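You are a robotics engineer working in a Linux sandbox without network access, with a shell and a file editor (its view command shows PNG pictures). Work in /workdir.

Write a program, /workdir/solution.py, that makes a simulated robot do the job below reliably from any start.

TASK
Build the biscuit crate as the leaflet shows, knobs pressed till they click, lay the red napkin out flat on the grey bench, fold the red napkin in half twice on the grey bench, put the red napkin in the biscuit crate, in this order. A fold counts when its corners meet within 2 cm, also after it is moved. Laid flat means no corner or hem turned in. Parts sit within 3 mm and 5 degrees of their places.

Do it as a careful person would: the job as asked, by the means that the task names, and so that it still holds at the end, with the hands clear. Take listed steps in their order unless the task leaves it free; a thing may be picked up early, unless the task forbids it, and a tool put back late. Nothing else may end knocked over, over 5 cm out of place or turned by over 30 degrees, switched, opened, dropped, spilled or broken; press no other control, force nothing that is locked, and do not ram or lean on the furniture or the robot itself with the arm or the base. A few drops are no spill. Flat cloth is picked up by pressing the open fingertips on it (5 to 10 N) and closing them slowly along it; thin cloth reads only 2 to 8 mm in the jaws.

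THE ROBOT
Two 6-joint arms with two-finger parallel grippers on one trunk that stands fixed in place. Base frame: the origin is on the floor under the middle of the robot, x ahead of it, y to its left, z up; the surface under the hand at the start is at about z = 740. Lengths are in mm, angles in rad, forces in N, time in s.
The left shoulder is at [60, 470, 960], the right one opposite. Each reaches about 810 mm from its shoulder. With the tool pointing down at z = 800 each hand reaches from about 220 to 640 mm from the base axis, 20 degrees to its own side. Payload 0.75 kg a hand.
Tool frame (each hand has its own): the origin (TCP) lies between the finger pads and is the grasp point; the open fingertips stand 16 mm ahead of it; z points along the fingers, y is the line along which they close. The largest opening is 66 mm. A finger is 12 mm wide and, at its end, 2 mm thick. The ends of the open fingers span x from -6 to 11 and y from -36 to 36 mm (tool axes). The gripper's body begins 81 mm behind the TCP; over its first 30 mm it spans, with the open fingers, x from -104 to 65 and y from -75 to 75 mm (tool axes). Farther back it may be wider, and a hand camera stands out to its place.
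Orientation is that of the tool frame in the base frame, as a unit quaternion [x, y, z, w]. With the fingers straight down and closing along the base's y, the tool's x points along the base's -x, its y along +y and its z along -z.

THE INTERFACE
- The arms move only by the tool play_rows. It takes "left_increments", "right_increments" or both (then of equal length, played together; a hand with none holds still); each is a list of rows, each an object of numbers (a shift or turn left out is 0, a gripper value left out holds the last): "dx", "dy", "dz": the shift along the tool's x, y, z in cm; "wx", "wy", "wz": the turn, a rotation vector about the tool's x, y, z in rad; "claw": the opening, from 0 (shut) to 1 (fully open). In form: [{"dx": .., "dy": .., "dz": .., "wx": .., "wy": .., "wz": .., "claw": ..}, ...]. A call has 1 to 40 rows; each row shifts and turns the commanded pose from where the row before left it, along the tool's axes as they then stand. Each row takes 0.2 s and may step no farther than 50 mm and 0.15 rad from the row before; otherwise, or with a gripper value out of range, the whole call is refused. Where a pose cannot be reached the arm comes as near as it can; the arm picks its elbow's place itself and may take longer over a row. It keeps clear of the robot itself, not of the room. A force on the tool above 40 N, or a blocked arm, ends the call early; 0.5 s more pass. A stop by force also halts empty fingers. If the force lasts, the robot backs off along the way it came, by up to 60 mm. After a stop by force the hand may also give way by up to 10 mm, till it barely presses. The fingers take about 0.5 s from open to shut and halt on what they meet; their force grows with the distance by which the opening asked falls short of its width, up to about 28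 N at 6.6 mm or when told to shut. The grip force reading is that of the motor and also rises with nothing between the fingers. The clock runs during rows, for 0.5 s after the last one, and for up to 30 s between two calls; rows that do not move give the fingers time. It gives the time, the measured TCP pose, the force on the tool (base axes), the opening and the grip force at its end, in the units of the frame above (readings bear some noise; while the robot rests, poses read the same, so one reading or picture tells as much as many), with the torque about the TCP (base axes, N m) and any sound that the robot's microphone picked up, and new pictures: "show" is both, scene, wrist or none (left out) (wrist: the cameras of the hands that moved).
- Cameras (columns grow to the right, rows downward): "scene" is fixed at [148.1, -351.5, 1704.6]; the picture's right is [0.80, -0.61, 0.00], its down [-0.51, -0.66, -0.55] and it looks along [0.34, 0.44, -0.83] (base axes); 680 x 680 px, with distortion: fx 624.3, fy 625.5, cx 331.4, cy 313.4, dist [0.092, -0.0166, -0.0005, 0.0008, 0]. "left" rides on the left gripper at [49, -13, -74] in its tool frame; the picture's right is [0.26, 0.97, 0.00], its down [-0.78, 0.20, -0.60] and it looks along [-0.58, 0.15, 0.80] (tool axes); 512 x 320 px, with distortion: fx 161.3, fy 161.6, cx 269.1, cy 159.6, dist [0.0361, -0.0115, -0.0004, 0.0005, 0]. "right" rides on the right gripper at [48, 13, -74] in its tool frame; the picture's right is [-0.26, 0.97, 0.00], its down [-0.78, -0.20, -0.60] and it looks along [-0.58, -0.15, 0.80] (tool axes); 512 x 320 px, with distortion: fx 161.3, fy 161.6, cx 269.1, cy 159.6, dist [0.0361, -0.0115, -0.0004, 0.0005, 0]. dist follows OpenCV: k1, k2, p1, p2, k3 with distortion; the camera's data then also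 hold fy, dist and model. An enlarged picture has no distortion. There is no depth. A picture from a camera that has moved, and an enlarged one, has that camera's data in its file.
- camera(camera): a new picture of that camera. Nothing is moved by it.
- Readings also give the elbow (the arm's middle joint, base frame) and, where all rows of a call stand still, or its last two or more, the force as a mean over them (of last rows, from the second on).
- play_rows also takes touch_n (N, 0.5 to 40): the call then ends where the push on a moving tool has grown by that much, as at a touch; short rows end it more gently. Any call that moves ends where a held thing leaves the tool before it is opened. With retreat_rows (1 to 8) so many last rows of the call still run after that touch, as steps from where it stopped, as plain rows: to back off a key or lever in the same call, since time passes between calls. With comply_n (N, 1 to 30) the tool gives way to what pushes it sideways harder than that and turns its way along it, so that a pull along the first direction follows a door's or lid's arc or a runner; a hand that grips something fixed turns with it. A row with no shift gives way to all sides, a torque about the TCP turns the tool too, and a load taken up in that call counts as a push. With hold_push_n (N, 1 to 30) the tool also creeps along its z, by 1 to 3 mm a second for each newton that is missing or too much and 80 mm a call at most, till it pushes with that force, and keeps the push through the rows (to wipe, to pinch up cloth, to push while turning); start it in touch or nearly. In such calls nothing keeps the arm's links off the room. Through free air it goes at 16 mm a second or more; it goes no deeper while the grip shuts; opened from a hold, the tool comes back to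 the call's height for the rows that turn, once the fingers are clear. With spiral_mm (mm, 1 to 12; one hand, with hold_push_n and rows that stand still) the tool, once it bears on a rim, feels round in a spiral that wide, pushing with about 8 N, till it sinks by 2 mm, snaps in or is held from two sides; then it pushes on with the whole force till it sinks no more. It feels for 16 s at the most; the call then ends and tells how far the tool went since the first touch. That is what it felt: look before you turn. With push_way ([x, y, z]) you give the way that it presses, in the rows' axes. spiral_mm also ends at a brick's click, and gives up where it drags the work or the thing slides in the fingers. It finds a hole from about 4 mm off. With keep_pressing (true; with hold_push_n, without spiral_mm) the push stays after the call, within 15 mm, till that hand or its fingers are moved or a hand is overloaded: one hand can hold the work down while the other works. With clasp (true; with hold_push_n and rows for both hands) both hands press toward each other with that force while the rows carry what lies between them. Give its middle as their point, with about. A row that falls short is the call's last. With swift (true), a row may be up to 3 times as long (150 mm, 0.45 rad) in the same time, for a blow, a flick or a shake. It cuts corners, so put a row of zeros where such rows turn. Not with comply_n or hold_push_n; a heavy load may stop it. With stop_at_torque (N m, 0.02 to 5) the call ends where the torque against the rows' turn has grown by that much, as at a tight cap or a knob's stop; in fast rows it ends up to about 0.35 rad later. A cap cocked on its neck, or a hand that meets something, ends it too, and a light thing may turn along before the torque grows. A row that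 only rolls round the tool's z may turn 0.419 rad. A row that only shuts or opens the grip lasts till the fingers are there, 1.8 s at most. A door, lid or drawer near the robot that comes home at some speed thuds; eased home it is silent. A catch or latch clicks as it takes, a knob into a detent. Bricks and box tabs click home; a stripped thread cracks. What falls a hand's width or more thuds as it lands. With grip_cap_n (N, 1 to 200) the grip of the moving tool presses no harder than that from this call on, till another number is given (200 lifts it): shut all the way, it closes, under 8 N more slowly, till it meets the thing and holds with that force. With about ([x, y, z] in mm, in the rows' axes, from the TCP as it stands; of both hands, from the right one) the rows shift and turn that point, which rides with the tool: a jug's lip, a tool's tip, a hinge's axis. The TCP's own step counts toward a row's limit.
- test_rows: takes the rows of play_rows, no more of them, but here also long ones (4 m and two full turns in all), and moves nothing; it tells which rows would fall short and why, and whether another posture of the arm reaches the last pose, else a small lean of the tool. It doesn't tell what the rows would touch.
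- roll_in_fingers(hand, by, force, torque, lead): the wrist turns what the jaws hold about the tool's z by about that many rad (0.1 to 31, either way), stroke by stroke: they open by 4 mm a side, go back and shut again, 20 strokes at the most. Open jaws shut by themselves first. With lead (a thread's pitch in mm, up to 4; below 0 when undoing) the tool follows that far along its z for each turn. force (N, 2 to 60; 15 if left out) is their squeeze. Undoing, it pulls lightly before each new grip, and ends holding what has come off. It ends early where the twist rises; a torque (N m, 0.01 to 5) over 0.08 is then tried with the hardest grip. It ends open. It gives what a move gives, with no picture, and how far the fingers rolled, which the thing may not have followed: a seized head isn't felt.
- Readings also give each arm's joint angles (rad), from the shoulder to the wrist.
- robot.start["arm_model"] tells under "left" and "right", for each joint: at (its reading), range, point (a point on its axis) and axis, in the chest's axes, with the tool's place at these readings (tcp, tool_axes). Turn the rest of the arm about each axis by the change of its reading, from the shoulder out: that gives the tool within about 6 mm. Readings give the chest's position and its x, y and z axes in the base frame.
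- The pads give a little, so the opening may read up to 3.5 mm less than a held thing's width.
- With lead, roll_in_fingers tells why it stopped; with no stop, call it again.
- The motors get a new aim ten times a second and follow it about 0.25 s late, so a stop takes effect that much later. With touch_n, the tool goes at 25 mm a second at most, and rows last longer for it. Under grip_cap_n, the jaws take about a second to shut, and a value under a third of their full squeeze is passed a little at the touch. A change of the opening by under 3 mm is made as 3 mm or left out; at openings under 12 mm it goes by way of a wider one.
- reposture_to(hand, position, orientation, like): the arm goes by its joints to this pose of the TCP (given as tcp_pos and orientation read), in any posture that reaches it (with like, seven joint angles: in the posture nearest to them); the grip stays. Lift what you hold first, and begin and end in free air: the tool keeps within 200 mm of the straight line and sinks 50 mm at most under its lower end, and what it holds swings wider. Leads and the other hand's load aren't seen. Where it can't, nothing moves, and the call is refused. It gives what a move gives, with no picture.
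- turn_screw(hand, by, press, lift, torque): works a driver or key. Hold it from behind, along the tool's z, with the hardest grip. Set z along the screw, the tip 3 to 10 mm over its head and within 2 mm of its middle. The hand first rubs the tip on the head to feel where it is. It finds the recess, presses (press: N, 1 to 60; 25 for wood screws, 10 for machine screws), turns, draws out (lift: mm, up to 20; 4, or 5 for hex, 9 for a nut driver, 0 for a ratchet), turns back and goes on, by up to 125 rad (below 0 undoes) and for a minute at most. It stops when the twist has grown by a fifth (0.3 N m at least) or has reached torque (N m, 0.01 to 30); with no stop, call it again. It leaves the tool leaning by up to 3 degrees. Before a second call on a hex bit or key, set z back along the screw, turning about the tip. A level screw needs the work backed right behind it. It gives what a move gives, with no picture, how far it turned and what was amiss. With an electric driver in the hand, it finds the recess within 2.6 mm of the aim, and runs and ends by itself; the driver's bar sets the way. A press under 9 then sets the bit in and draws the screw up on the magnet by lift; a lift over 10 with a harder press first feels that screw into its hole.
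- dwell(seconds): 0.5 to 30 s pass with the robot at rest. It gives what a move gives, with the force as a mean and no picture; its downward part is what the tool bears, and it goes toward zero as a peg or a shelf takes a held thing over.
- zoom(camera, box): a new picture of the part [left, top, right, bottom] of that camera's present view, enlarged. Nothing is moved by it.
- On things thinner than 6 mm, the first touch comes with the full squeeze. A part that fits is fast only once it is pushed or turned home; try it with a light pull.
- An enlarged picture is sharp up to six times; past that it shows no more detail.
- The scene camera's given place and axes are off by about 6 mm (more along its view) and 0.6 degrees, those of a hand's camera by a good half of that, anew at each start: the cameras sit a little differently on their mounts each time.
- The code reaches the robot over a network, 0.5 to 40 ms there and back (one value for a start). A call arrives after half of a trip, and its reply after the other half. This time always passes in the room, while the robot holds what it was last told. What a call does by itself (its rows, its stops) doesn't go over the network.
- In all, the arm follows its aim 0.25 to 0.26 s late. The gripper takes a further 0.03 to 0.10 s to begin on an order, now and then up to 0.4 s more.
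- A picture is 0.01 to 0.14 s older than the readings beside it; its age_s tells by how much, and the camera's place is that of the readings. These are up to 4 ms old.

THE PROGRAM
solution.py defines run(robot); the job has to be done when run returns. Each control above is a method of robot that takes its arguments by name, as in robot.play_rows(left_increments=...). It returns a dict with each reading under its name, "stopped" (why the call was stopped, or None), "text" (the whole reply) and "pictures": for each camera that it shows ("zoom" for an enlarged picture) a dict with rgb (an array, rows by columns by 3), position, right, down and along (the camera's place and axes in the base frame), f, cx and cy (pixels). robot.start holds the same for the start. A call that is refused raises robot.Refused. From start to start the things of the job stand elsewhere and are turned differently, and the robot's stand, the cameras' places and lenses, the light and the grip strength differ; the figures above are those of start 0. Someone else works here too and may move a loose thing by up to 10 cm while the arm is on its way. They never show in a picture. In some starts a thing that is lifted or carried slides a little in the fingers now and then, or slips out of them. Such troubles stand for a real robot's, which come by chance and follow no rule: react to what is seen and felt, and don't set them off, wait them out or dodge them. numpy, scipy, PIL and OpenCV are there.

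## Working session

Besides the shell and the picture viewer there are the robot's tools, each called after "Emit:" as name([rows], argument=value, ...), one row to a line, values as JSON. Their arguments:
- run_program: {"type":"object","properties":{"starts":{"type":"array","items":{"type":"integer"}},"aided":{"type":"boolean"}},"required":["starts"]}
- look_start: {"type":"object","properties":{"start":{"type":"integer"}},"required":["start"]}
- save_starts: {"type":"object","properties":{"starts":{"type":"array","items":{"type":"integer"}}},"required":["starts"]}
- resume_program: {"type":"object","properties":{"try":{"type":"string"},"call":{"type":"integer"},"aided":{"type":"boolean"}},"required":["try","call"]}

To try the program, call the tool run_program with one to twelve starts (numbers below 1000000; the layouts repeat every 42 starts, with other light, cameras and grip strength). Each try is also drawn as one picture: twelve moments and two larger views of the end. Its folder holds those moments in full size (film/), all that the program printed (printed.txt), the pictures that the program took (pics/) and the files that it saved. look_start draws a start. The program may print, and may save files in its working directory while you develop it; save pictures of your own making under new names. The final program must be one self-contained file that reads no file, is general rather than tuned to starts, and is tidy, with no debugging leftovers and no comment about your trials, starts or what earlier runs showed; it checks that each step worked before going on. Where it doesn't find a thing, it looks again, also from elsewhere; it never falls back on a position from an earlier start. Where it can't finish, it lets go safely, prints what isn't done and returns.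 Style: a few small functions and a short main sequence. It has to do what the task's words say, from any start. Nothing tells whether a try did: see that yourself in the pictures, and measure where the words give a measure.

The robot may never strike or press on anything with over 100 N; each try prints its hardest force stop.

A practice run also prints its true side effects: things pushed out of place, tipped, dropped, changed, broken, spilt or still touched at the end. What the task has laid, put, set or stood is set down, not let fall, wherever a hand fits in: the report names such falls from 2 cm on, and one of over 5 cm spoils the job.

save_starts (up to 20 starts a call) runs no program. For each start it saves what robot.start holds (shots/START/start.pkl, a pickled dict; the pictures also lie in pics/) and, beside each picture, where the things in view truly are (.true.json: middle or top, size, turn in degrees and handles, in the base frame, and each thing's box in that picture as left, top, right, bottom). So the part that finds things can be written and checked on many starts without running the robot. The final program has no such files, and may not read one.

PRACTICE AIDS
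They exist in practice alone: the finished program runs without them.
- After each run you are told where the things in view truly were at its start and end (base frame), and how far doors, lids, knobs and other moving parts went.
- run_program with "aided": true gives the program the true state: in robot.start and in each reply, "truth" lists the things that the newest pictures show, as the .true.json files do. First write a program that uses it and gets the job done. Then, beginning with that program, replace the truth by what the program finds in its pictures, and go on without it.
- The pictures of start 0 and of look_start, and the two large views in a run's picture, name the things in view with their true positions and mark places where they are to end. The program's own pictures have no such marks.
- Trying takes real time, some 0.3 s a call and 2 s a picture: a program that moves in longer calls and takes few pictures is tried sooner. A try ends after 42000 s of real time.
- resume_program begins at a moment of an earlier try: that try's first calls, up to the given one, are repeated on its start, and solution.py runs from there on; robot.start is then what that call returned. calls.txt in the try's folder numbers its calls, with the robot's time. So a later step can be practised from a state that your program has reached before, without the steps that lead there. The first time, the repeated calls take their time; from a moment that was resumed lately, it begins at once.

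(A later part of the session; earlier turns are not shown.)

Emit:
run_program(starts=[35,13,9,17,20,40,11,1,3,4,6,7], aided=true)

```text
start 35: the program ran to its end; ended at 600 s after 553 calls; force stops 0; side effects: none; picture: runs/096_start35/film.png
truly, at the start (base frame, mm): crate base middle [489.0, 43.0, 779.0], turned -85.0 degrees; green fir side middle [485.0, 413.0, 773.0], turned 0.0 degrees; red star side middle [485.0, 378.0, 773.0], turned 0.0 degrees; cream arched side middle [485.0, 343.0, 784.0], turned 0.0 degrees; green fir side middle [485.0, 308.0, 773.0], turned 0.0 degrees; handle rail middle [485.0, 494.0, 781.0], turned 0.0 degrees; handle rail middle [485.0, 451.0, 781.0], turned 0.0 degrees; red corner knob middle [320.0, 478.0, 762.0], turned -90.0 degrees; red corner knob middle [282.0, 516.0, 751.0], turned 93.0 degrees; red corner knob middle [285.0, 259.0, 751.0], turned -166.0 degrees; red corner knob middle [331.0, 408.0, 759.0], turned 82.0 degrees; red napkin middle [483.0, -229.0, 757.0], its own corners [[441.0, -255.0, 740.0], [388.0, -229.0, 757.0], [434.0, -199.0, 771.0], [572.0, -304.0, 741.0]], 25% lying open; grey bench top [645.0, 30.0, 740.0], turned 90.0 degrees; biscuit crate top [489.0, 43.0, 749.0], turned -85.0 degrees; crate parts board middle [460.0, 398.0, 750.0], turned -90.0 degrees
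truly, at the end (base frame, mm): crate base middle [404.0, 72.0, 779.0], turned -92.0 degrees; green fir side middle [399.0, -43.0, 775.0], turned 178.0 degrees; red star side middle [289.0, 77.0, 775.0], turned -92.0 degrees; cream arched side middle [519.0, 68.0, 786.0], turned 88.0 degrees; green fir side middle [409.0, 187.0, 775.0], turned -2.0 degrees; handle rail middle [400.0, -42.0, 822.0], turned 178.0 degrees; handle rail middle [408.0, 188.0, 822.0], turned -2.0 degrees; red corner knob middle [293.0, 192.0, 823.0], turned -137.0 degrees; red corner knob middle [514.0, -47.0, 823.0], turned 99.0 degrees; red corner knob middle [284.0, -38.0, 823.0], turned 149.0 degrees; red corner knob middle [523.0, 183.0, 823.0], turned 101.0 degrees; red napkin middle [661.0, -373.0, 757.0], its own corners [[634.0, -276.0, 741.0], [598.0, -325.0, 746.0], [579.0, -461.0, 741.0], [702.0, -351.0, 742.0]], 21% lying open; grey bench top [645.0, 30.0, 740.0], turned 90.0 degrees; biscuit crate top [404.0, 72.0, 749.0], turned -92.0 degrees; crate parts board middle [459.0, 398.0, 750.0], turned -90.0 degrees
built

start 13: the program ran to its end; ended at 791 s after 694 calls; force stops 0; side effects: none; picture: runs/096_start13/film.png
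truly, at the start (base frame, mm): crate base middle [464.0, 87.0, 779.0], turned -101.0 degrees; green fir side middle [499.0, 437.0, 773.0], turned 0.0 degrees; red star side middle [499.0, 402.0, 773.0], turned 0.0 degrees; cream arched side middle [499.0, 367.0, 784.0], turned 0.0 degrees; green fir side middle [500.0, 332.0, 773.0], turned 0.0 degrees; handle rail middle [499.0, 518.0, 781.0], turned 0.0 degrees; handle rail middle [499.0, 475.0, 781.0], turned 0.0 degrees; red corner knob middle [296.0, 506.0, 751.0], turned -63.0 degrees; red corner knob middle [282.0, 429.0, 751.0], turned -5.0 degrees; red corner knob middle [377.0, 285.0, 751.0], turned -68.0 degrees; red corner knob middle [286.0, 331.0, 751.0], turned 159.0 degrees; red napkin middle [483.0, -229.0, 757.0], its own corners [[441.0, -255.0, 740.0], [388.0, -229.0, 757.0], [434.0, -199.0, 771.0], [572.0, -304.0, 741.0]], 25% lying open; grey bench top [645.0, 30.0, 740.0], turned 90.0 degrees; biscuit crate top [464.0, 87.0, 749.0], turned -101.0 degrees; crate parts board middle [474.0, 422.0, 750.0], turned -90.0 degrees
truly, at the end (base frame, mm): crate base middle [397.0, 65.0, 779.0], turned -91.0 degrees; green fir side middle [395.0, -51.0, 775.0], turned 179.0 degrees; red star side middle [282.0, 65.0, 775.0], turned -91.0 degrees; cream arched side middle [512.0, 63.0, 786.0], turned 89.0 degrees; green fir side middle [400.0, 179.0, 775.0], turned -1.0 degrees; handle rail middle [396.0, -50.0, 822.0], turned 179.0 degrees; handle rail middle [399.0, 179.0, 822.0], turned -1.0 degrees; red corner knob middle [514.0, 178.0, 823.0], turned 80.0 degrees; red corner knob middle [284.0, 181.0, 823.0], turned 39.0 degrees; red corner knob middle [281.0, -48.0, 824.0], turned -78.0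 degrees; red corner knob middle [510.0, -52.0, 823.0], turned -3.0 degrees; red napkin middle [635.0, -377.0, 759.0], its own corners [[625.0, -302.0, 741.0], [527.0, -355.0, 741.0], [567.0, -445.0, 741.0], [698.0, -343.0, 748.0]], 19% lying open; grey bench top [645.0, 30.0, 740.0], turned 90.0 degrees; biscuit crate top [397.0, 65.0, 749.0], turned -91.0 degrees; crate parts board middle [474.0, 422.0, 750.0], turned -90.0 degrees
built

start 9: the program ran to its end; ended at 657 s after 580 calls; force stops 0; side effects: none; picture: runs/096_start9/film.png
truly, at the start (base frame, mm): crate base middle [463.0, 80.0, 779.0], turned -98.0 degrees; green fir side middle [472.0, 407.0, 773.0], turned -3.0 degrees; red star side middle [471.0, 372.0, 773.0], turned -3.0 degrees; cream arched side middle [469.0, 337.0, 784.0], turned -3.0 degrees; green fir side middle [467.0, 303.0, 773.0], turned -3.0 degrees; handle rail middle [477.0, 488.0, 781.0], turned -3.0 degrees; handle rail middle [475.0, 445.0, 781.0], turned -3.0 degrees; red corner knob middle [268.0, 470.0, 751.0], turned -178.0 degrees; red corner knob middle [308.0, 428.0, 762.0], turned -93.0 degrees; red corner knob middle [290.0, 337.0, 759.0], turned -26.0 degrees; red corner knob middle [316.0, 277.0, 751.0], turned -80.0 degrees; red napkin middle [483.0, -229.0, 757.0], its own corners [[441.0, -255.0, 740.0], [388.0, -229.0, 757.0], [434.0, -199.0, 771.0], [572.0, -304.0, 741.0]], 25% lying open; grey bench top [645.0, 30.0, 740.0], turned 90.0 degrees; biscuit crate top [463.0, 80.0, 749.0], turned -98.0 degrees; crate parts board middle [447.0, 394.0, 750.0], turned -93.0 degrees
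truly, at the end (base frame, mm): crate base middle [399.0, 74.0, 779.0], turned -91.0 degrees; green fir side middle [399.0, -42.0, 775.0], turned 179.0 degrees; red star side middle [285.0, 75.0, 775.0], turned -91.0 degrees; cream arched side middle [515.0, 72.0, 786.0], turned 89.0 degrees; green fir side middle [402.0, 189.0, 775.0], turned -1.0 degrees; handle rail middle [398.0, -42.0, 822.0], turned 179.0 degrees; handle rail middle [402.0, 188.0, 822.0], turned -1.0 degrees; red corner knob middle [283.0, -39.0, 823.0], turned -104.0 degrees; red corner knob middle [286.0, 191.0, 823.0], turned -130.0 degrees; red corner knob middle [513.0, -43.0, 823.0], turned 93.0 degrees; red corner knob middle [516.0, 187.0, 823.0], turned 154.0 degrees; red napkin middle [639.0, -371.0, 759.0], its own corners [[627.0, -289.0, 741.0], [569.0, -353.0, 741.0], [583.0, -434.0, 745.0], [687.0, -343.0, 743.0]], 19% lying open; grey bench top [645.0, 30.0, 740.0], turned 90.0 degrees; biscuit crate top [399.0, 74.0, 749.0], turned -91.0 degrees; crate parts board middle [444.0, 394.0, 750.0], turned -93.0 degrees
built

start 17: the program ran to its end; ended at 564 s after 512 calls; force stops 0; side effects: none; picture: runs/096_start17/film.png
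truly, at the start (base frame, mm): crate base middle [476.0, 106.0, 779.0], turned -83.0 degrees; green fir side middle [475.0, 405.0, 773.0], turned 0.0 degrees; red star side middle [475.0, 370.0, 773.0], turned 0.0 degrees; cream arched side middle [475.0, 335.0, 784.0], turned 0.0 degrees; green fir side middle [475.0, 300.0, 773.0], turned 0.0 degrees; handle rail middle [475.0, 486.0, 781.0], turned 0.0 degrees; handle rail middle [475.0, 443.0, 781.0], turned 0.0 degrees; red corner knob middle [310.0, 324.0, 759.0], turned -47.0 degrees; red corner knob middle [304.0, 263.0, 751.0], turned -62.0 degrees; red corner knob middle [273.0, 356.0, 751.0], turned -155.0 degrees; red corner knob middle [270.0, 420.0, 751.0], turned 171.0 degrees; red napkin middle [434.0, -215.0, 756.0], its own corners [[388.0, -244.0, 741.0], [343.0, -169.0, 750.0], [408.0, -83.0, 741.0], [542.0, -309.0, 741.0]], 35% lying open; grey bench top [645.0, 30.0, 740.0], turned 90.0 degrees; crate parts board middle [450.0, 390.0, 750.0], turned -90.0 degrees
truly, at the end (base frame, mm): crate base middle [397.0, 66.0, 779.0], turned -90.0 degrees; green fir side middle [398.0, -49.0, 775.0], turned -180.0 degrees; red star side middle [282.0, 65.0, 775.0], turned -90.0 degrees; cream arched side middle [512.0, 65.0, 786.0], turned 90.0 degrees; green fir side middle [397.0, 181.0, 775.0], turned 0.0 degrees; handle rail middle [397.0, -49.0, 822.0], turned -180.0 degrees; handle rail middle [396.0, 181.0, 822.0], turned 0.0 degrees; red corner knob middle [310.0, 324.0, 759.0], turned -48.0 degrees; red corner knob middle [304.0, 263.0, 751.0], turned -62.0 degrees; red corner knob middle [390.0, 367.0, 770.0], turned -178.0 degrees; red corner knob middle [282.0, -49.0, 823.0], turned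 159.0 degrees; red napkin middle [608.0, -326.0, 757.0], its own corners [[592.0, -358.0, 741.0], [629.0, -191.0, 743.0], [677.0, -301.0, 741.0], [645.0, -449.0, 755.0]], 25% lying open; grey bench top [645.0, 30.0, 740.0], turned 90.0 degrees; biscuit crate top [397.0, 66.0, 749.0], turned -90.0 degrees; crate parts board middle [449.0, 390.0, 750.0], turned -90.0 degrees
Not done: the left arm cannot reach [313. 336. 769.].

start 20: the program ran to its end; ended at 823 s after 708 calls; force stops 0; side effects: none; picture: runs/096_start20/film.png
truly, at the start (base frame, mm): crate base middle [462.0, 97.0, 779.0], turned -90.0 degrees; green fir side middle [472.0, 402.0, 773.0], turned 0.0 degrees; red star side middle [472.0, 367.0, 773.0], turned 0.0 degrees; cream arched side middle [472.0, 332.0, 784.0], turned 0.0 degrees; green fir side middle [473.0, 297.0, 773.0], turned 0.0 degrees; handle rail middle [472.0, 483.0, 781.0], turned 0.0 degrees; handle rail middle [472.0, 440.0, 781.0], turned 0.0 degrees; red corner knob middle [309.0, 520.0, 751.0], turned 24.0 degrees; red corner knob middle [291.0, 257.0, 751.0], turned -85.0 degrees; red corner knob middle [277.0, 328.0, 754.0], turned -136.0 degrees; red corner knob middle [335.0, 393.0, 759.0], turned 11.0 degrees; red napkin middle [483.0, -229.0, 757.0], its own corners [[442.0, -255.0, 740.0], [388.0, -229.0, 757.0], [435.0, -199.0, 771.0], [572.0, -304.0, 741.0]], 25% lying open; grey bench top [645.0, 30.0, 740.0], turned 90.0 degrees; biscuit crate top [462.0, 97.0, 749.0], turned -90.0 degrees; crate parts board middle [447.0, 387.0, 750.0], turned -90.0 degrees
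truly, at the end (base frame, mm): crate base middle [407.0, 66.0, 779.0], turned -89.0 degrees; green fir side middle [409.0, -49.0, 775.0], turned -179.0 degrees; red star side middle [292.0, 64.0, 775.0], turned -89.0 degrees; cream arched side middle [522.0, 67.0, 786.0], turned 91.0 degrees; green fir side middle [406.0, 181.0, 775.0], turned 1.0 degrees; handle rail middle [409.0, -49.0, 822.0], turned -179.0 degrees; handle rail middle [406.0, 181.0, 822.0], turned 1.0 degrees; red corner knob middle [290.0, 180.0, 823.0], turned 73.0 degrees; red corner knob middle [523.0, -47.0, 823.0], turned 132.0 degrees; red corner knob middle [520.0, 183.0, 823.0], turned 77.0 degrees; red corner knob middle [293.0, -50.0, 823.0], turned 143.0 degrees; red napkin middle [625.0, -353.0, 756.0], its own corners [[594.0, -405.0, 741.0], [638.0, -222.0, 744.0], [639.0, -296.0, 742.0], [635.0, -501.0, 741.0]], 26% lying open; grey bench top [645.0, 30.0, 740.0], turned 90.0 degrees; biscuit crate top [407.0, 66.0, 749.0], turned -89.0 degrees; crate parts board middle [447.0, 387.0, 750.0], turned -90.0 degrees
built

start 40: the program ran to its end; ended at 925 s after 827 calls; force stops 0; side effects: none; picture: runs/096_start40/film.png
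truly, at the start (base frame, mm): crate base middle [426.0, 28.0, 779.0], turned -82.0 degrees; green fir side middle [484.0, 417.0, 773.0], turned 0.0 degrees; red star side middle [484.0, 382.0, 773.0], turned 0.0 degrees; cream arched side middle [484.0, 347.0, 784.0], turned 0.0 degrees; green fir side middle [484.0, 312.0, 773.0], turned 0.0 degrees; handle rail middle [485.0, 498.0, 781.0], turned 0.0 degrees; handle rail middle [485.0, 455.0, 781.0], turned 0.0 degrees; red corner knob middle [277.0, 485.0, 751.0], turned -171.0 degrees; red corner knob middle [267.0, 349.0, 750.0], turned 45.0 degrees; red corner knob middle [319.0, 376.0, 762.0], turned -90.0 degrees; red corner knob middle [328.0, 238.0, 750.0], turned 64.0 degrees; red napkin middle [410.0, -219.0, 757.0], its own corners [[370.0, -245.0, 741.0], [328.0, -189.0, 744.0], [424.0, -93.0, 757.0], [524.0, -291.0, 741.0]], 34% lying open; grey bench top [645.0, 30.0, 740.0], turned 90.0 degrees; biscuit crate top [426.0, 28.0, 749.0], turned -82.0 degrees; crate parts board middle [459.0, 402.0, 750.0], turned -90.0 degrees
truly, at the end (base frame, mm): crate base middle [379.0, -51.0, 779.0], turned -83.0 degrees; green fir side middle [392.0, -166.0, 775.0], turned -173.0 degrees; red star side middle [265.0, -66.0, 775.0], turned -83.0 degrees; cream arched side middle [493.0, -37.0, 786.0], turned 97.0 degrees; green fir side middle [366.0, 63.0, 775.0], turned 7.0 degrees; handle rail middle [392.0, -166.0, 822.0], turned -173.0 degrees; handle rail middle [366.0, 62.0, 822.0], turned 7.0 degrees; red corner knob middle [278.0, -179.0, 823.0], turned 122.0 degrees; red corner knob middle [402.0, 338.0, 770.0], turned 93.0 degrees; red corner knob middle [251.0, 50.0, 823.0], turned -116.0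 degrees; red corner knob middle [406.0, 418.0, 770.0], turned -88.0 degrees; red napkin middle [614.0, -353.0, 752.0], its own corners [[588.0, -322.0, 743.0], [631.0, -250.0, 741.0], [678.0, -307.0, 741.0], [613.0, -413.0, 759.0]], 22% lying open; grey bench top [645.0, 30.0, 740.0], turned 90.0 degrees; biscuit crate top [379.0, -51.0, 749.0], turned -83.0 degrees; crate parts board middle [457.0, 403.0, 750.0], turned -91.0 degrees
Not done: the left arm cannot reach [431.  59. 988.].

start 11: the program ran to its end; ended at 612 s after 557 calls; force stops 1, the hardest at 40 N; side effects: none; picture: runs/096_start11/film.png
truly, at the start (base frame, mm): crate base middle [474.0, 113.0, 779.0], turned -98.0 degrees; green fir side middle [488.0, 453.0, 773.0], turned 4.0 degrees; red star side middle [490.0, 418.0, 773.0], turned 4.0 degrees; cream arched side middle [492.0, 383.0, 784.0], turned 4.0 degrees; green fir side middle [495.0, 348.0, 773.0], turned 4.0 degrees; handle rail middle [482.0, 534.0, 781.0], turned 4.0 degrees; handle rail middle [485.0, 491.0, 781.0], turned 4.0 degrees; red corner knob middle [316.0, 535.0, 758.0], turned 38.0 degrees; red corner knob middle [283.0, 464.0, 751.0], turned 68.0 degrees; red corner knob middle [277.0, 413.0, 751.0], turned 69.0 degrees; red corner knob middle [319.0, 327.0, 759.0], turned -81.0 degrees; red napkin middle [440.0, -150.0, 758.0], its own corners [[399.0, -193.0, 741.0], [344.0, -123.0, 755.0], [399.0, -32.0, 741.0], [522.0, -210.0, 742.0]], 30% lying open; grey bench top [645.0, 80.0, 740.0], turned 90.0 degrees; biscuit crate top [474.0, 113.0, 749.0], turned -98.0 degrees; crate parts board middle [464.0, 436.0, 750.0], turned -86.0 degrees
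truly, at the end (base frame, mm): crate base middle [411.0, 79.0, 779.0], turned -91.0 degrees; green fir side middle [408.0, -37.0, 775.0], turned 179.0 degrees; red star side middle [295.0, 80.0, 775.0], turned -91.0 degrees; cream arched side middle [526.0, 75.0, 786.0], turned 89.0 degrees; green fir side middle [413.0, 193.0, 775.0], turned -1.0 degrees; handle rail middle [409.0, -37.0, 822.0], turned 179.0 degrees; handle rail middle [414.0, 194.0, 822.0], turned -1.0 degrees; red corner knob middle [294.0, -34.0, 823.0], turned 76.0 degrees; red corner knob middle [523.0, -39.0, 823.0], turned 91.0 degrees; red corner knob middle [528.0, 191.0, 823.0], turned 99.0 degrees; red corner knob middle [298.0, 196.0, 823.0], turned -109.0 degrees; red napkin middle [635.0, -321.0, 757.0], its own corners [[675.0, -245.0, 741.0], [603.0, -352.0, 741.0], [646.0, -487.0, 741.0], [580.0, -319.0, 741.0]], 21% lying open; grey bench top [645.0, 80.0, 740.0], turned 90.0 degrees; biscuit crate top [411.0, 79.0, 749.0], turned -91.0 degrees; crate parts board middle [464.0, 437.0, 750.0], turned -86.0 degrees
built

start 1: the program ran to its end; ended at 683 s after 624 calls; force stops 0; side effects: none; picture: runs/096_start1/film.png
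truly, at the start (base frame, mm): crate base middle [428.0, 26.0, 779.0], turned -88.0 degrees; green fir side middle [484.0, 419.0, 773.0], turned 4.0 degrees; red star side middle [487.0, 384.0, 773.0], turned 4.0 degrees; cream arched side middle [490.0, 350.0, 784.0], turned 4.0 degrees; green fir side middle [492.0, 315.0, 773.0], turned 4.0 degrees; handle rail middle [478.0, 500.0, 781.0], turned 4.0 degrees; handle rail middle [482.0, 457.0, 781.0], turned 4.0 degrees; red corner knob middle [303.0, 522.0, 751.0], turned 95.0 degrees; red corner knob middle [303.0, 435.0, 759.0], turned 140.0 degrees; red corner knob middle [284.0, 374.0, 751.0], turned 58.0 degrees; red corner knob middle [369.0, 271.0, 752.0], turned -51.0 degrees; red napkin middle [483.0, -229.0, 757.0], its own corners [[441.0, -255.0, 740.0], [388.0, -229.0, 757.0], [434.0, -199.0, 771.0], [572.0, -304.0, 741.0]], 25% lying open; grey bench top [645.0, 30.0, 740.0], turned 90.0 degrees; biscuit crate top [428.0, 26.0, 749.0], turned -88.0 degrees; crate parts board middle [461.0, 403.0, 750.0], turned -86.0 degrees
truly, at the end (base frame, mm): crate base middle [404.0, 64.0, 779.0], turned -94.0 degrees; green fir side middle [398.0, -51.0, 775.0], turned 176.0 degrees; red star side middle [290.0, 71.0, 775.0], turned -94.0 degrees; cream arched side middle [519.0, 57.0, 786.0], turned 86.0 degrees; green fir side middle [413.0, 179.0, 775.0], turned -4.0 degrees; handle rail middle [398.0, -51.0, 821.0], turned 176.0 degrees; handle rail middle [412.0, 178.0, 822.0], turned -4.0 degrees; red corner knob middle [282.0, -43.0, 823.0], turned -39.0 degrees; red corner knob middle [527.0, 172.0, 823.0], turned 157.0 degrees; red corner knob middle [512.0, -58.0, 823.0], turned 93.0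 degrees; red corner knob middle [297.0, 186.0, 823.0], turned 106.0 degrees; red napkin middle [629.0, -354.0, 754.0], its own corners [[584.0, -237.0, 745.0], [611.0, -264.0, 741.0], [660.0, -260.0, 742.0], [657.0, -381.0, 780.0]], 21% lying open; grey bench top [645.0, 30.0, 740.0], turned 90.0 degrees; biscuit crate top [404.0, 64.0, 749.0], turned -94.0 degrees; crate parts board middle [461.0, 403.0, 750.0], turned -86.0 degrees
built

start 3: the program ran to its end; ended at 840 s after 723 calls; force stops 0; side effects: none; picture: runs/096_start3/film.png
truly, at the start (base frame, mm): crate base middle [493.0, 64.0, 779.0], turned -78.0 degrees; green fir side middle [475.0, 405.0, 773.0], turned 0.0 degrees; red star side middle [475.0, 370.0, 773.0], turned 0.0 degrees; cream arched side middle [475.0, 335.0, 784.0], turned 0.0 degrees; green fir side middle [475.0, 300.0, 773.0], turned 0.0 degrees; handle rail middle [475.0, 486.0, 781.0], turned 0.0 degrees; handle rail middle [475.0, 443.0, 781.0], turned 0.0 degrees; red corner knob middle [303.0, 489.0, 759.0], turned -78.0 degrees; red corner knob middle [277.0, 421.0, 752.0], turned 149.0 degrees; red corner knob middle [320.0, 347.0, 759.0], turned -102.0 degrees; red corner knob middle [268.0, 248.0, 750.0], turned -119.0 degrees; red napkin middle [428.0, -245.0, 756.0], its own corners [[388.0, -284.0, 741.0], [329.0, -239.0, 754.0], [415.0, -145.0, 741.0], [532.0, -329.0, 741.0]], 35% lying open; grey bench top [645.0, 30.0, 740.0], turned 90.0 degrees; biscuit crate top [493.0, 64.0, 749.0], turned -78.0 degrees; crate parts board middle [450.0, 390.0, 750.0], turned -90.0 degrees
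truly, at the end (base frame, mm): crate base middle [400.0, 47.0, 779.0], turned -90.0 degrees; green fir side middle [399.0, -68.0, 775.0], turned 180.0 degrees; red star side middle [284.0, 47.0, 775.0], turned -90.0 degrees; cream arched side middle [515.0, 48.0, 786.0], turned 90.0 degrees; green fir side middle [401.0, 162.0, 775.0], turned 0.0 degrees; handle rail middle [399.0, -68.0, 822.0], turned 180.0 degrees; handle rail middle [401.0, 162.0, 822.0], turned 0.0 degrees; red corner knob middle [285.0, 163.0, 823.0], turned 100.0 degrees; red corner knob middle [394.0, 408.0, 770.0], turned -177.0 degrees; red corner knob middle [514.0, -68.0, 823.0], turned 142.0 degrees; red corner knob middle [515.0, 162.0, 823.0], turned -105.0 degrees; red napkin middle [635.0, -307.0, 761.0], its own corners [[539.0, -282.0, 744.0], [631.0, -177.0, 745.0], [646.0, -318.0, 747.0], [660.0, -445.0, 745.0]], 28% lying open; grey bench top [645.0, 30.0, 740.0], turned 90.0 degrees; biscuit crate top [400.0, 47.0, 749.0], turned -90.0 degrees; crate parts board middle [453.0, 389.0, 750.0], turned -90.0 degrees
Not done: the left arm cannot reach [411.  37. 988.].

start 4: the program ran to its end; ended at 668 s after 609 calls; force stops 0; side effects: none; picture: runs/096_start4/film.png
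truly, at the start (base frame, mm): crate base middle [402.0, 104.0, 779.0], turned -93.0 degrees; green fir side middle [475.0, 405.0, 773.0], turned 0.0 degrees; red star side middle [475.0, 370.0, 773.0], turned 0.0 degrees; cream arched side middle [475.0, 335.0, 784.0], turned 0.0 degrees; green fir side middle [475.0, 300.0, 773.0], turned 0.0 degrees; handle rail middle [475.0, 486.0, 781.0], turned 0.0 degrees; handle rail middle [475.0, 443.0, 781.0], turned 0.0 degrees; red corner knob middle [310.0, 470.0, 762.0], turned -90.0 degrees; red corner knob middle [364.0, 251.0, 751.0], turned -106.0 degrees; red corner knob middle [300.0, 333.0, 759.0], turned -122.0 degrees; red corner knob middle [302.0, 524.0, 751.0], turned 61.0 degrees; red napkin middle [483.0, -229.0, 757.0], its own corners [[441.0, -255.0, 740.0], [388.0, -229.0, 757.0], [434.0, -199.0, 771.0], [572.0, -304.0, 741.0]], 25% lying open; grey bench top [645.0, 30.0, 740.0], turned 90.0 degrees; biscuit crate top [402.0, 104.0, 749.0], turned -93.0 degrees; crate parts board middle [450.0, 390.0, 750.0], turned -90.0 degrees
truly, at the end (base frame, mm): crate base middle [392.0, 61.0, 779.0], turned -91.0 degrees; green fir side middle [389.0, -54.0, 775.0], turned 179.0 degrees; red star side middle [277.0, 62.0, 775.0], turned -91.0 degrees; cream arched side middle [507.0, 59.0, 786.0], turned 89.0 degrees; green fir side middle [394.0, 176.0, 775.0], turned -1.0 degrees; handle rail middle [389.0, -55.0, 822.0], turned 179.0 degrees; handle rail middle [395.0, 176.0, 822.0], turned -1.0 degrees; red corner knob middle [279.0, 178.0, 823.0], turned -140.0 degrees; red corner knob middle [509.0, 174.0, 823.0], turned -56.0 degrees; red corner knob middle [505.0, -56.0, 823.0], turned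 103.0 degrees; red corner knob middle [275.0, -52.0, 823.0], turned 151.0 degrees; red napkin middle [651.0, -342.0, 754.0], its own corners [[571.0, -267.0, 741.0], [684.0, -246.0, 743.0], [642.0, -329.0, 742.0], [641.0, -444.0, 779.0]], 24% lying open; grey bench top [645.0, 30.0, 740.0], turned 90.0 degrees; biscuit crate top [392.0, 61.0, 749.0], turned -91.0 degrees; crate parts board middle [449.0, 390.0, 750.0], turned -90.0 degrees
built

start 6: the program ran to its end; ended at 651 s after 580 calls; force stops 0; side effects: none; picture: runs/096_start6/film.png
truly, at the start (base frame, mm): crate base middle [427.0, 42.0, 779.0], turned -91.0 degrees; green fir side middle [475.0, 405.0, 773.0], turned 0.0 degrees; red star side middle [475.0, 370.0, 773.0], turned 0.0 degrees; cream arched side middle [475.0, 335.0, 784.0], turned 0.0 degrees; green fir side middle [475.0, 300.0, 773.0], turned 0.0 degrees; handle rail middle [475.0, 486.0, 781.0], turned 0.0 degrees; handle rail middle [475.0, 443.0, 781.0], turned 0.0 degrees; red corner knob middle [310.0, 470.0, 762.0], turned -90.0 degrees; red corner knob middle [280.0, 520.0, 751.0], turned 84.0 degrees; red corner knob middle [337.0, 377.0, 759.0], turned -105.0 degrees; red corner knob middle [275.0, 308.0, 751.0], turned -123.0 degrees; red napkin middle [483.0, -229.0, 757.0], its own corners [[441.0, -255.0, 740.0], [388.0, -229.0, 757.0], [434.0, -199.0, 771.0], [572.0, -304.0, 741.0]], 25% lying open; grey bench top [645.0, 30.0, 740.0], turned 90.0 degrees; biscuit crate top [427.0, 42.0, 749.0], turned -91.0 degrees; crate parts board middle [450.0, 390.0, 750.0], turned -90.0 degrees
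truly, at the end (base frame, mm): crate base middle [392.0, 72.0, 779.0], turned -92.0 degrees; green fir side middle [387.0, -43.0, 775.0], turned 178.0 degrees; red star side middle [277.0, 75.0, 775.0], turned -92.0 degrees; cream arched side middle [507.0, 67.0, 786.0], turned 88.0 degrees; green fir side middle [397.0, 187.0, 775.0], turned -2.0 degrees; handle rail middle [388.0, -44.0, 822.0], turned 178.0 degrees; handle rail middle [397.0, 187.0, 822.0], turned -2.0 degrees; red corner knob middle [281.0, 191.0, 823.0], turned -126.0 degrees; red corner knob middle [502.0, -47.0, 823.0], turned 95.0 degrees; red corner knob middle [272.0, -38.0, 823.0], turned 21.0 degrees; red corner knob middle [511.0, 182.0, 823.0], turned 130.0 degrees; red napkin middle [625.0, -365.0, 756.0], its own corners [[648.0, -255.0, 741.0], [569.0, -323.0, 742.0], [576.0, -439.0, 742.0], [704.0, -333.0, 741.0]], 25% lying open; grey bench top [645.0, 30.0, 740.0], turned 90.0 degrees; biscuit crate top [392.0, 72.0, 749.0], turned -92.0 degrees; crate parts board middle [450.0, 390.0, 750.0], turned -90.0 degrees
built

start 7: the program ran to its end; ended at 846 s after 717 calls; force stops 0; side effects: none; picture: runs/096_start7/film.png
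truly, at the start (base frame, mm): crate base middle [476.0, 62.0, 779.0], turned -84.0 degrees; green fir side middle [499.0, 402.0, 773.0], turned -1.0 degrees; red star side middle [498.0, 367.0, 773.0], turned -1.0 degrees; cream arched side middle [497.0, 332.0, 784.0], turned -1.0 degrees; green fir side middle [496.0, 297.0, 773.0], turned -1.0 degrees; handle rail middle [501.0, 483.0, 781.0], turned -1.0 degrees; handle rail middle [500.0, 440.0, 781.0], turned -1.0 degrees; red corner knob middle [361.0, 208.0, 751.0], turned -113.0 degrees; red corner knob middle [282.0, 258.0, 751.0], turned -77.0 degrees; red corner knob middle [343.0, 455.0, 759.0], turned 124.0 degrees; red corner knob middle [320.0, 407.0, 759.0], turned 24.0 degrees; red napkin middle [425.0, -206.0, 754.0], its own corners [[397.0, -250.0, 741.0], [331.0, -202.0, 741.0], [399.0, -81.0, 747.0], [529.0, -258.0, 743.0]], 35% lying open; grey bench top [645.0, 30.0, 740.0], turned 90.0 degrees; biscuit crate top [476.0, 62.0, 749.0], turned -84.0 degrees
truly, at the end (base frame, mm): crate base middle [400.0, 86.0, 779.0], turned -90.0 degrees; green fir side middle [399.0, -30.0, 775.0], turned 179.0 degrees; red star side middle [285.0, 86.0, 775.0], turned -90.0 degrees; cream arched side middle [515.0, 84.0, 786.0], turned -90.0 degrees; green fir side middle [402.0, 200.0, 775.0], turned 0.0 degrees; handle rail middle [399.0, -29.0, 822.0], turned 180.0 degrees; handle rail middle [402.0, 201.0, 822.0], turned -1.0 degrees; red corner knob middle [355.0, 227.0, 751.0], turned 106.0 degrees; red corner knob middle [410.0, 326.0, 770.0], turned 140.0 degrees; red corner knob middle [284.0, -28.0, 823.0], turned 62.0 degrees; red corner knob middle [516.0, 200.0, 823.0], turned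 66.0 degrees; red napkin middle [659.0, -339.0, 752.0], its own corners [[585.0, -260.0, 755.0], [670.0, -237.0, 744.0], [645.0, -310.0, 742.0], [636.0, -392.0, 750.0]], 26% lying open; grey bench top [645.0, 30.0, 740.0], turned 90.0 degrees; biscuit crate top [400.0, 86.0, 749.0], turned -90.0 degrees; crate parts board middle [472.0, 388.0, 750.0], turned -92.0 degrees
Not done: the left arm cannot reach [426.  25. 988.].
```

```bash
cd /workdir; cat lib/g_arm.py lib/h_cell.py
```

```text
# ---------------------------------------------------------------- arms

UPPER, FOREARM, HAND, ELBOW_OFFSET = 305.85, 300.0, 199.8, 0.196
FLANGE = np.array([[0.0, 0, 1], [0, 1, 0], [-1, 0, 0]])
LIMITS = np.array([[-2.9, 2.9], [-1.7, 1.19], [0.5, 2.9], [-2.9, 2.9], [-1.65, 2.05], [-2.9, 2.9]])
SLACK = 10.0
EASY = np.array([0, 0, 0, 0, 1.0, 0])
STIFFNESS = np.array([200, 200, 200, 60, 60, 60]) * 1e3      # N mm / rad
HAND_BOXES = (((-26, 26), (-79, 79), (-98, -70)), ((20, 69), (-35, 35), (-95, -64)),      # the hand's body in tool axes, with a margin
              ((-122, -22), (-28, 28), (-140, -88)), ((-45, 45), (-45, 45), (-250, -98)))
HAND_CORNERS = np.vstack([block(*box) for box in HAND_BOXES])
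HAND_BALLS = np.array([[-87, 0, -116, 41], [-2, -26, -75, 62], [-2, 26, -75, 62], [41, 0, -86, 36], [0, 0, -172, 53]])


def links(q):
    """Elbow, wrist and tool pose at the joint angles q, from the shoulder."""
    waist = rotation(q[0] * Z)
    fore = waist @ rotation((q[1] + q[2] - np.pi / 2) * Y) @ rotation(q[3] * X)
    R = fore @ rotation(q[4] * Y) @ rotation(q[5] * X) @ FLANGE
    elbow = UPPER * waist @ [np.sin(q[1] + ELBOW_OFFSET), 0, np.cos(q[1] + ELBOW_OFFSET)]
    wrist = elbow + FOREARM * fore[:, 0]
    return elbow, wrist, frame(wrist + HAND * R[:, 2], R)


def angles(T, near):
    """Joint angles for a tool pose (from the shoulder), the wrist's as near as can be to `near`."""
    w = T[:3, 3] - HAND * T[:3, 2]
    span = np.linalg.norm(w)
    bend = np.arccos(np.clip((span ** 2 - UPPER ** 2 - FOREARM ** 2) / (2 * UPPER * FOREARM), -1, 1))
    q = [np.arctan2(w[1], w[0]),
         np.arccos(w[2] / span) - np.arctan2(FOREARM * np.sin(bend), UPPER + FOREARM * np.cos(bend)) - ELBOW_OFFSET,
         bend + ELBOW_OFFSET]
    rest = (rotation(q[0] * Z) @ rotation((q[1] + q[2] - np.pi / 2) * Y)).T @ T[:3, :3] @ FLANGE.T
    a, b, c = np.arctan2(rest[1, 0], -rest[2, 0]), np.arccos(np.clip(rest[0, 0], -1, 1)), np.arctan2(rest[0, 1], rest[0, 2])
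    wrists = [near[3:] + wrap(np.array(v) - near[3:], 2 * np.pi) for v in ((a, b, c), (a + np.pi, -b, c + np.pi))]
    return np.r_[q, min(wrists, key=lambda v: np.abs(v - near[3:]) @ [1, 1, 0.3])]


def off_trunk(q):
    """How far the hand, as balls (middle and radius), stays from the trunk and from the foot of its arm."""
    x, y, z = apply(links(q)[2], HAND_BALLS[:, :3]).T
    outside = (x - 109, z + 135), (np.hypot(x, y) - 103, z + 81), (np.hypot(x, y) - 74, z + 37)
    return (np.linalg.norm(np.maximum(outside, 0), axis=1) - HAND_BALLS[:, 3]).min()


def lags(q):
    """How far friction and weight hold each joint back while its reading rises, and while it falls."""
    lifting = 0.65 + 0.004 * np.hypot(*links(q)[1][:2])
    return np.radians([[-0.12, 0.25, 0.0, -0.15, -0.25, -0.15], [0.12, lifting, 0.7, 0.15, 0.25, 0.15]])


def line(start, *stops, step=25.0):
    """Poses along straight lines from the start through the stops."""
    path = [start]
    for T in stops:
        A, d = path[-1], gap(path[-1], T)
        n = int(np.ceil(max(np.linalg.norm(d[:3]) / step, np.linalg.norm(d[3:]) / min(0.1, step / 150), 0.5)))
        path += [nudged(A, d * (i + 1) / n) for i in range(n)]
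    return path[1:]


def stop_in(reply):
    """Why a call ended early, if it did."""
    return reply["stopped"] or ("out of reach" if "out of reach" in reply["text"] else None)


class Arm:
    """One arm. pose is where the tool truly is, goal where it was last sent, aim what the motors were told for that."""

    def __init__(self, robot, side):
        self.robot, self.side, self.camera = robot, side, Camera(robot, side)
        self.signs = np.array([-1, 1, 1, -1, 1, -1]) if side == "left" else np.ones(6)
        self.shoulder = np.add(robot.start["chest position"], robot.start["arm_model"][side]["point"][1])
        self.errors = np.zeros(15)       # of the joints' zeros, of the shoulder's place, and of the camera's mount
        self.sightings, self.clicks = [], 0
        self.read(robot.start)
        self.goal, self.q, self.aim, self.way = self.pose, self.joints, self.told(self.joints), np.ones(6)
        self.at, self.trim = self.joints, np.zeros(6)
        self.inner = 1                   # which finger, by the tool's y, is on the side of the cloth that the hand holds
        self.wall = 618.0                # the room's left wall lies beyond this
        self.mount = inv(self.aim) @ self.camera.first.eye

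    def read(self, reply):
        get = lambda name: np.array(reply[f"{self.side}_{name}"], float)
        told = frame(get("tcp_pos") - self.shoulder, Rotation.from_quat(get("orientation")).as_matrix())
        self.joints = angles(told, np.delete(get("joint angles"), 2) * self.signs)
        self.width, self.squeeze = float(get("width")), float(get("grasp_force"))
        self.force = get("wrist_force") #D
        self.stopped, self.clock = stop_in(reply), reply["clock"]
        self.clicks += any(line.startswith("heard") and ("snap" in line or "click" in line) for line in reply["text"].splitlines())

    @property
    def pose(self):
        return self.forward(self.joints, self.errors)

    def bones(self, q):
        """Points along the upper arm, the forearm and the hand."""
        elbow, wrist, tool = links(q)
        return np.linspace([0 * Z, elbow, wrist], [elbow, wrist, tool[:3, 3]], 16, axis=1) + self.shoulder

    def told(self, q):
        return shifted(links(q)[2], self.shoulder)

    def forward(self, q, errors):
        return shifted(links(q + errors[:6])[2], self.shoulder + errors[6:9])

    def posture(self, T, near=EASY, slack=0.0):
        """The joint readings at which the tool truly is at T; None where it is out of reach.
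        Plans keep a margin, of which a move may use some (slack, mm) for its corrections."""
        q = angles(shifted(T, -self.shoulder - self.errors[6:9]), near) - self.errors[:6]
        x, y, z = apply(T, HAND_CORNERS).T
        by_shelf, by_leaflet = (x > 500) & (y < -540 - slack), (y > -190) & (z < 1020) & (x > 655 + slack + 0.45 * (z - BENCH))
        clear = y.max() < self.wall + slack and not np.any(by_shelf | by_leaflet)
        within = np.all(np.abs(q - LIMITS.mean(1)) < np.ptp(LIMITS, axis=1) / 2 + 0.012 * slack)
        return q if clear and within and (x.min() > 220 or off_trunk(q) > 6 - 2 * slack) else None

    def postures(self, path, q, slack=0.0):
        """The joint readings along a path that begins next to q; None where the arm cannot follow it."""
        found = [q]
        for T in path:
            found.append(self.posture(T, found[-1], slack))
            if found[-1] is None or np.abs(found[-1] - found[-2]).max() > 0.6:
                return None
        return found[1:]

    # the camera on the hand

    def joints_of(self, picture):
        return angles(shifted(picture.eye @ inv(self.mount), -self.shoulder), self.joints)

    def eye(self, q, errors=None):
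        errors = self.errors if errors is None else errors
        return self.forward(q, errors) @ nudged(self.mount, errors[9:])

    def learn(self, q, eye):
        """Takes in where the camera was found to be at these joint readings, and works out the arm's errors anew."""
        noise = eye.doubt + np.diag(np.repeat([0.3, 0.001], 3)) ** 2
        self.sightings.append((q, eye.T, np.linalg.cholesky(np.linalg.inv(noise)).T))
        usual = np.r_[np.radians([1, 0.7, 0.7, 3, 3, 3]), 5, 5, 3, 4, 4, 4, np.radians([0.35] * 3)]
        misses = lambda x: np.concatenate([x] + [w @ gap(self.eye(q, x * usual), T) for q, T, w in self.sightings])
        self.errors = least_squares(misses, self.errors / usual, loss="soft_l1", f_scale=3).x * usual

    # moving

    def aim_for(self, q, lead=True):
        """What to tell the motors for these readings."""
        if lead:
            moves = np.abs(q - self.at) > 0.0015
            self.way, self.at = np.where(moves, np.sign(q - self.at), self.way), np.where(moves, q, self.at)
        self.q = q
        return self.told(q - np.where(self.way > 0, *lags(q)) + self.trim)

    def aims(self, path, lead):
        postures = self.postures(path, self.q, SLACK)
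        if postures is None:
            raise Failed(f"the {self.side} arm cannot reach {path[-1][:3, 3].round()}")
        return [self.aim] + [self.aim_for(q, lead) for q in postures]

    def took(self, reply, path, aims):
        """Notes a reply. After a stop the aim is about where the tool is."""
        self.read(reply)
        self.goal, self.aim = path[-1], aims[-1]
        if self.stopped:
            self.goal, self.q, self.aim, self.trim = self.pose, self.joints, self.told(self.joints - lags(self.joints).mean(0)), np.zeros(6)
        self.at = np.where(np.abs(self.joints - self.at) > 0.009, self.joints, self.at)

    def play(self, path, width=None, lead=True, **options):
        return play({self: path}, width, lead, **options)

    def move(self, *stops, step=25.0, rest=0, **options):
        path = line(self.goal, *stops, step=step)
        return self.play(path + path[-1:] * rest, **options)

    def grip(self, width, rows=3, **options):
        self.play([self.goal] * rows, width, **options)

    def settle(self):
        """Reads the arm anew, and from now on allows for what its joints have fallen short by."""
        self.read(self.robot.dwell(seconds=0.5))
        self.trim += 0.5 * np.clip(self.q - self.joints, -0.008, 0.008)

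    def relax(self, rows=2):
        """Stops pushing on whatever the tool touches."""
        self.play(line(self.goal, self.pose, step=6) + [self.pose] * rows, lead=False)

    def leaning(self, force):
        """The aim at which the tool, which rests on something, pushes on it with this force."""
        slopes = np.array([gap(links(self.q)[2], links(self.q + 1e-4 * d)[2])[:3] / 1e-4 for d in np.eye(6)])
        self.trim = slopes @ force / STIFFNESS
        return self.aim_for(self.q, False)

    def lean_on(self, force):
        aims = [self.aim] + line(self.aim, self.leaning(force), step=2.5)
        return send({self: [self.goal]}, {self: aims + aims[-1:]})

    def rise(self, height, step=25.0):
        """Goes straight up as far as the arm can, and the rest of the way by raising its upper arm."""
        path = [self.goal] + line(self.goal, shifted(self.goal, max(height - self.goal[2, 3], 0) * Z), step=step)
        while len(path) > 1 and self.postures(path, self.q, SLACK) is None:
            path.pop()
        q = (self.postures(path, self.q, SLACK) or [self.q])[-1]
        while path[-1][2, 3] < height - 3 and q[1] > LIMITS[1, 0]:
            q = q - [0, step / 600, 0, 0, 0, 0]
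            path.append(self.forward(q, self.errors))
        self.play(path[1:] or path)

    def off_wall(self, T, q):
        """A pose next to T with room for the hand to turn, and its posture; None if T has that room."""
        short = max(T[1, 3], (T[:3, 3] - HAND * T[:3, 2])[1]) + 135 - self.wall
        postures = self.postures(line(T, shifted(T, -short * Y)), q) if short > 0 else None
        return postures and (shifted(T, -short * Y), postures[-1])

    def swing(self, T, q=None):
        """Goes to T by the joints, through free air."""
        q = self.posture(T) if q is None else q
        if q is None:
            raise Failed(f"the {self.side} arm cannot reach {T[:3, 3].round()}")
        leaving, coming = self.off_wall(self.goal, self.q), self.off_wall(T, q)
        if leaving:
            self.move(leaving[0])
        self.reposture(*(coming or (T, q)))
        if coming:
            self.move(T)

    def reposture(self, T, q):
        """One move by the joints or, where the robot finds no way at once, several that turn the wrist high over the bench."""
        if not self.by_joints(T, q):
            for wrist in np.linspace(self.joints[3:], q[3:], 5):
                high = np.r_[0.6 * self.signs[0], -0.1, 1.9, wrist]
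                self.by_joints(self.forward(high, self.errors), high)
            if not self.by_joints(T, q):
                raise Failed(f"the {self.side} arm finds no way to {T[:3, 3].round()}")

    def by_joints(self, T, q):
        before, self.trim = (self.q, self.at, self.way), np.zeros(6)
        aim = self.aim_for(q)
        try:
            self.took(self.robot.reposture_to(
                hand=self.side, position=aim[:3, 3].tolist(), orientation=Rotation.from_matrix(aim[:3, :3]).as_quat().tolist(),
                like=np.insert(q * self.signs, 2, 0).tolist()), [T], [aim])
        except self.robot.Refused as reason:
            log('   REFUSED swing', self.side, self.joints, q, str(reason)[:90])
            self.q, self.at, self.way = before
            return False
        return True


def play(paths, width=None, lead=True, **options):
    """Plays a path for one arm, or equally long ones for both. True if it ran to its end."""
    return send(paths, {arm: arm.aims(path, lead) for arm, path in paths.items()}, width, **options)


def send(paths, aims, width=None, **options):
    count = len(next(iter(aims.values()))) - 1
    rows = {arm: [] for arm in paths}
    for i, opening in enumerate(np.broadcast_to(width, count)):
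        steps = {arm: gap(poses[i], poses[i + 1]) for arm, poses in aims.items()}
        parts = int(max(max(np.linalg.norm(d[:3]) / 48, np.linalg.norm(d[3:]) / 0.145) for d in steps.values())) + 1
        for (arm, d), k in itertools.product(steps.items(), range(parts)):
            axes = nudged(aims[arm][i], d * k / parts)[:3, :3]
            row = dict(zip(("dx", "dy", "dz", "wx", "wy", "wz"), (np.r_[d[:3] @ axes / 10, d[3:] @ axes] / parts).tolist()))
            rows[arm].append(row if opening is None else dict(row, claw=float(opening) / OPENING))
    first = next(iter(paths))
    for i in range(0, len(rows[first]), 40):
        reply = first.robot.play_rows(**{arm.side + "_increments": rows[arm][i:i + 40] for arm in paths}, **options)
        if stop_in(reply):
            break
    for arm, path in paths.items():
        arm.took(reply, path, aims[arm])
    return not stop_in(reply)


# ---------------------------------------------------------------- looking

CLOSE = (3, 1.5, 0.8, 0.6)               # how far (mm) the rounds of a fit look for an edge
NEAR = (8, 5) + CLOSE
FAR = (30, 20, 12) + NEAR
PATIENCE = 7000.0                        # seconds after which nothing is begun anew


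class Cell:
    """The robot, and what is known of the things on the bench."""

    def __init__(self, robot):
        self.robot = robot
        self.arms = self.left, self.right = Arm(robot, "left"), Arm(robot, "right")
        self.scene = Camera(robot, "scene")
        self.scene_eye = self.scene.first.eye
        self.things, self.base, self.rack = [], None, None
        self.watcher = self.right        # the arm whose camera is on the crate
        self.chance = np.random.default_rng(0)     # varies the way of a renewed attempt
        self.missed = []                 # places where the napkin has just not been got hold of
        self.built = {}                  # the parts on the base, each with its place in the base's frame

    def has_time(self):
        return max(arm.clock for arm in self.arms) < PATIENCE

    def place_crate(self, T):
        self.base.T = T
        for part, place in self.built.items():
            part.T = T @ place

    def views(self, regions, arms=(), scene=True, trust=1.0):
        """Enlarged pictures of each region (a set of points), each with a Guess of its camera."""
        views = []
        if scene:
            eye = Guess(self.scene_eye, None, 0.3 * trust, 0.02 * trust)
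            views += [(self.scene.shoot(self.scene.box_round(points, eye.T)), eye) for points in regions]
        for arm in arms:
            pictures = [arm.camera.shoot(arm.camera.box_round(points, arm.eye(arm.joints))) for points in regions]
            eye = Guess(arm.eye(arm.joints_of(pictures[len(pictures) // 2])), None, trust, 0.15 * trust)
            views += [(picture, eye) for picture in pictures]
        return views

    def fit(self, views, things, reaches=NEAR):
        fit(views, things, [t for t in self.things if t not in things], reaches)


def aimed(arm, target, distance, bearing, elevation, roll=0.0, off=25.0):
    """The tool pose from which the hand's camera sees the target clear of the fingers."""
    sight = -(np.cos(np.radians(elevation)) * level(bearing) + np.sin(np.radians(elevation)) * Z)
    right = unit(np.cross(Z, sight))
    axes = np.column_stack([right, np.cross(sight, right), sight]) @ turn(Z, roll) @ turn(X, -off)
    return frame(target - distance * sight, axes) @ inv(arm.mount)


def park(*arms):
    for arm in arms:
        T = frame([250, 470 if arm.side == "left" else -450, 1020], pointing_down())
        if not np.allclose(arm.goal, T):
            arm.swing(T)


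def clear_view(cell, middle):
    """Takes the hands to where they hide least of a place from the scene camera."""
    arm, eye = cell.right, cell.scene_eye[:3, 3]
    sights = unit(np.r_[middle[:2], BENCH] + block(*[np.linspace(-210, 210, 11)] * 2, [0]) - eye)

    def hidden(T):
        body = arm.bones(arm.posture(T)).reshape(-1, 3) - eye
        return np.mean(np.linalg.norm(np.cross(sights[:, None], body), axis=-1).min(1) < 65)

    park(*cell.arms)
    rest = min(arm.goal, frame([230, -620, 950], pointing_down(-40)), frame([760, -450, 930], pointing_down(0, 50)), key=hidden)
    if rest is not arm.goal:
        arm.swing(rest)


def calibrate(cell, arm, base):
    """Finds the errors of an arm's readings by looking at the crate's base from several sides."""
    side = 1 if arm.side == "left" else -1
    for distance, turned, elevation, roll in ((300, 0, 55, 0), (260, 35, 65, 50), (300, -30, 45, -40), (240, 20, 80, -50),
                                              (360, 30, 40, 10), (260, -15, 60, 60), (330, 0, 70, 0)):
        target = base.T[:3, 3] + 30 * Z
        T = aimed(arm, target, distance, heading(arm.shoulder - target) + side * turned, elevation, side * roll)
        if arm.posture(T) is None:
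            continue
        arm.swing(T)
        arm.grip(OPENING, 1)
        base.expect(base.T)
        picture = arm.camera.shoot()
        eye = Guess(arm.eye(arm.joints_of(picture)), None, 10, 4)
        cell.fit([(picture, eye)], [base], (30,) + FAR)
        pictures = [arm.camera.shoot(arm.camera.box_round(apply(base.T, block(xs, ys, [0, 80])), eye.T, 0))
                    for xs in ((-140, -40), (40, 140)) for ys in ((-140, -40), (40, 140))]
        cell.fit([(picture, eye) for picture in pictures], [base], CLOSE)
        log('cal', arm.side, base.matched, base.seen, gap(eye.prior, eye.T)[:3], np.degrees(gap(eye.prior, eye.T)[3:]))
        if base.share > 0.45:
            arm.learn(arm.joints_of(pictures[2]), eye)
    log('errors', np.degrees(arm.errors[:6]), arm.errors[6:12])
```

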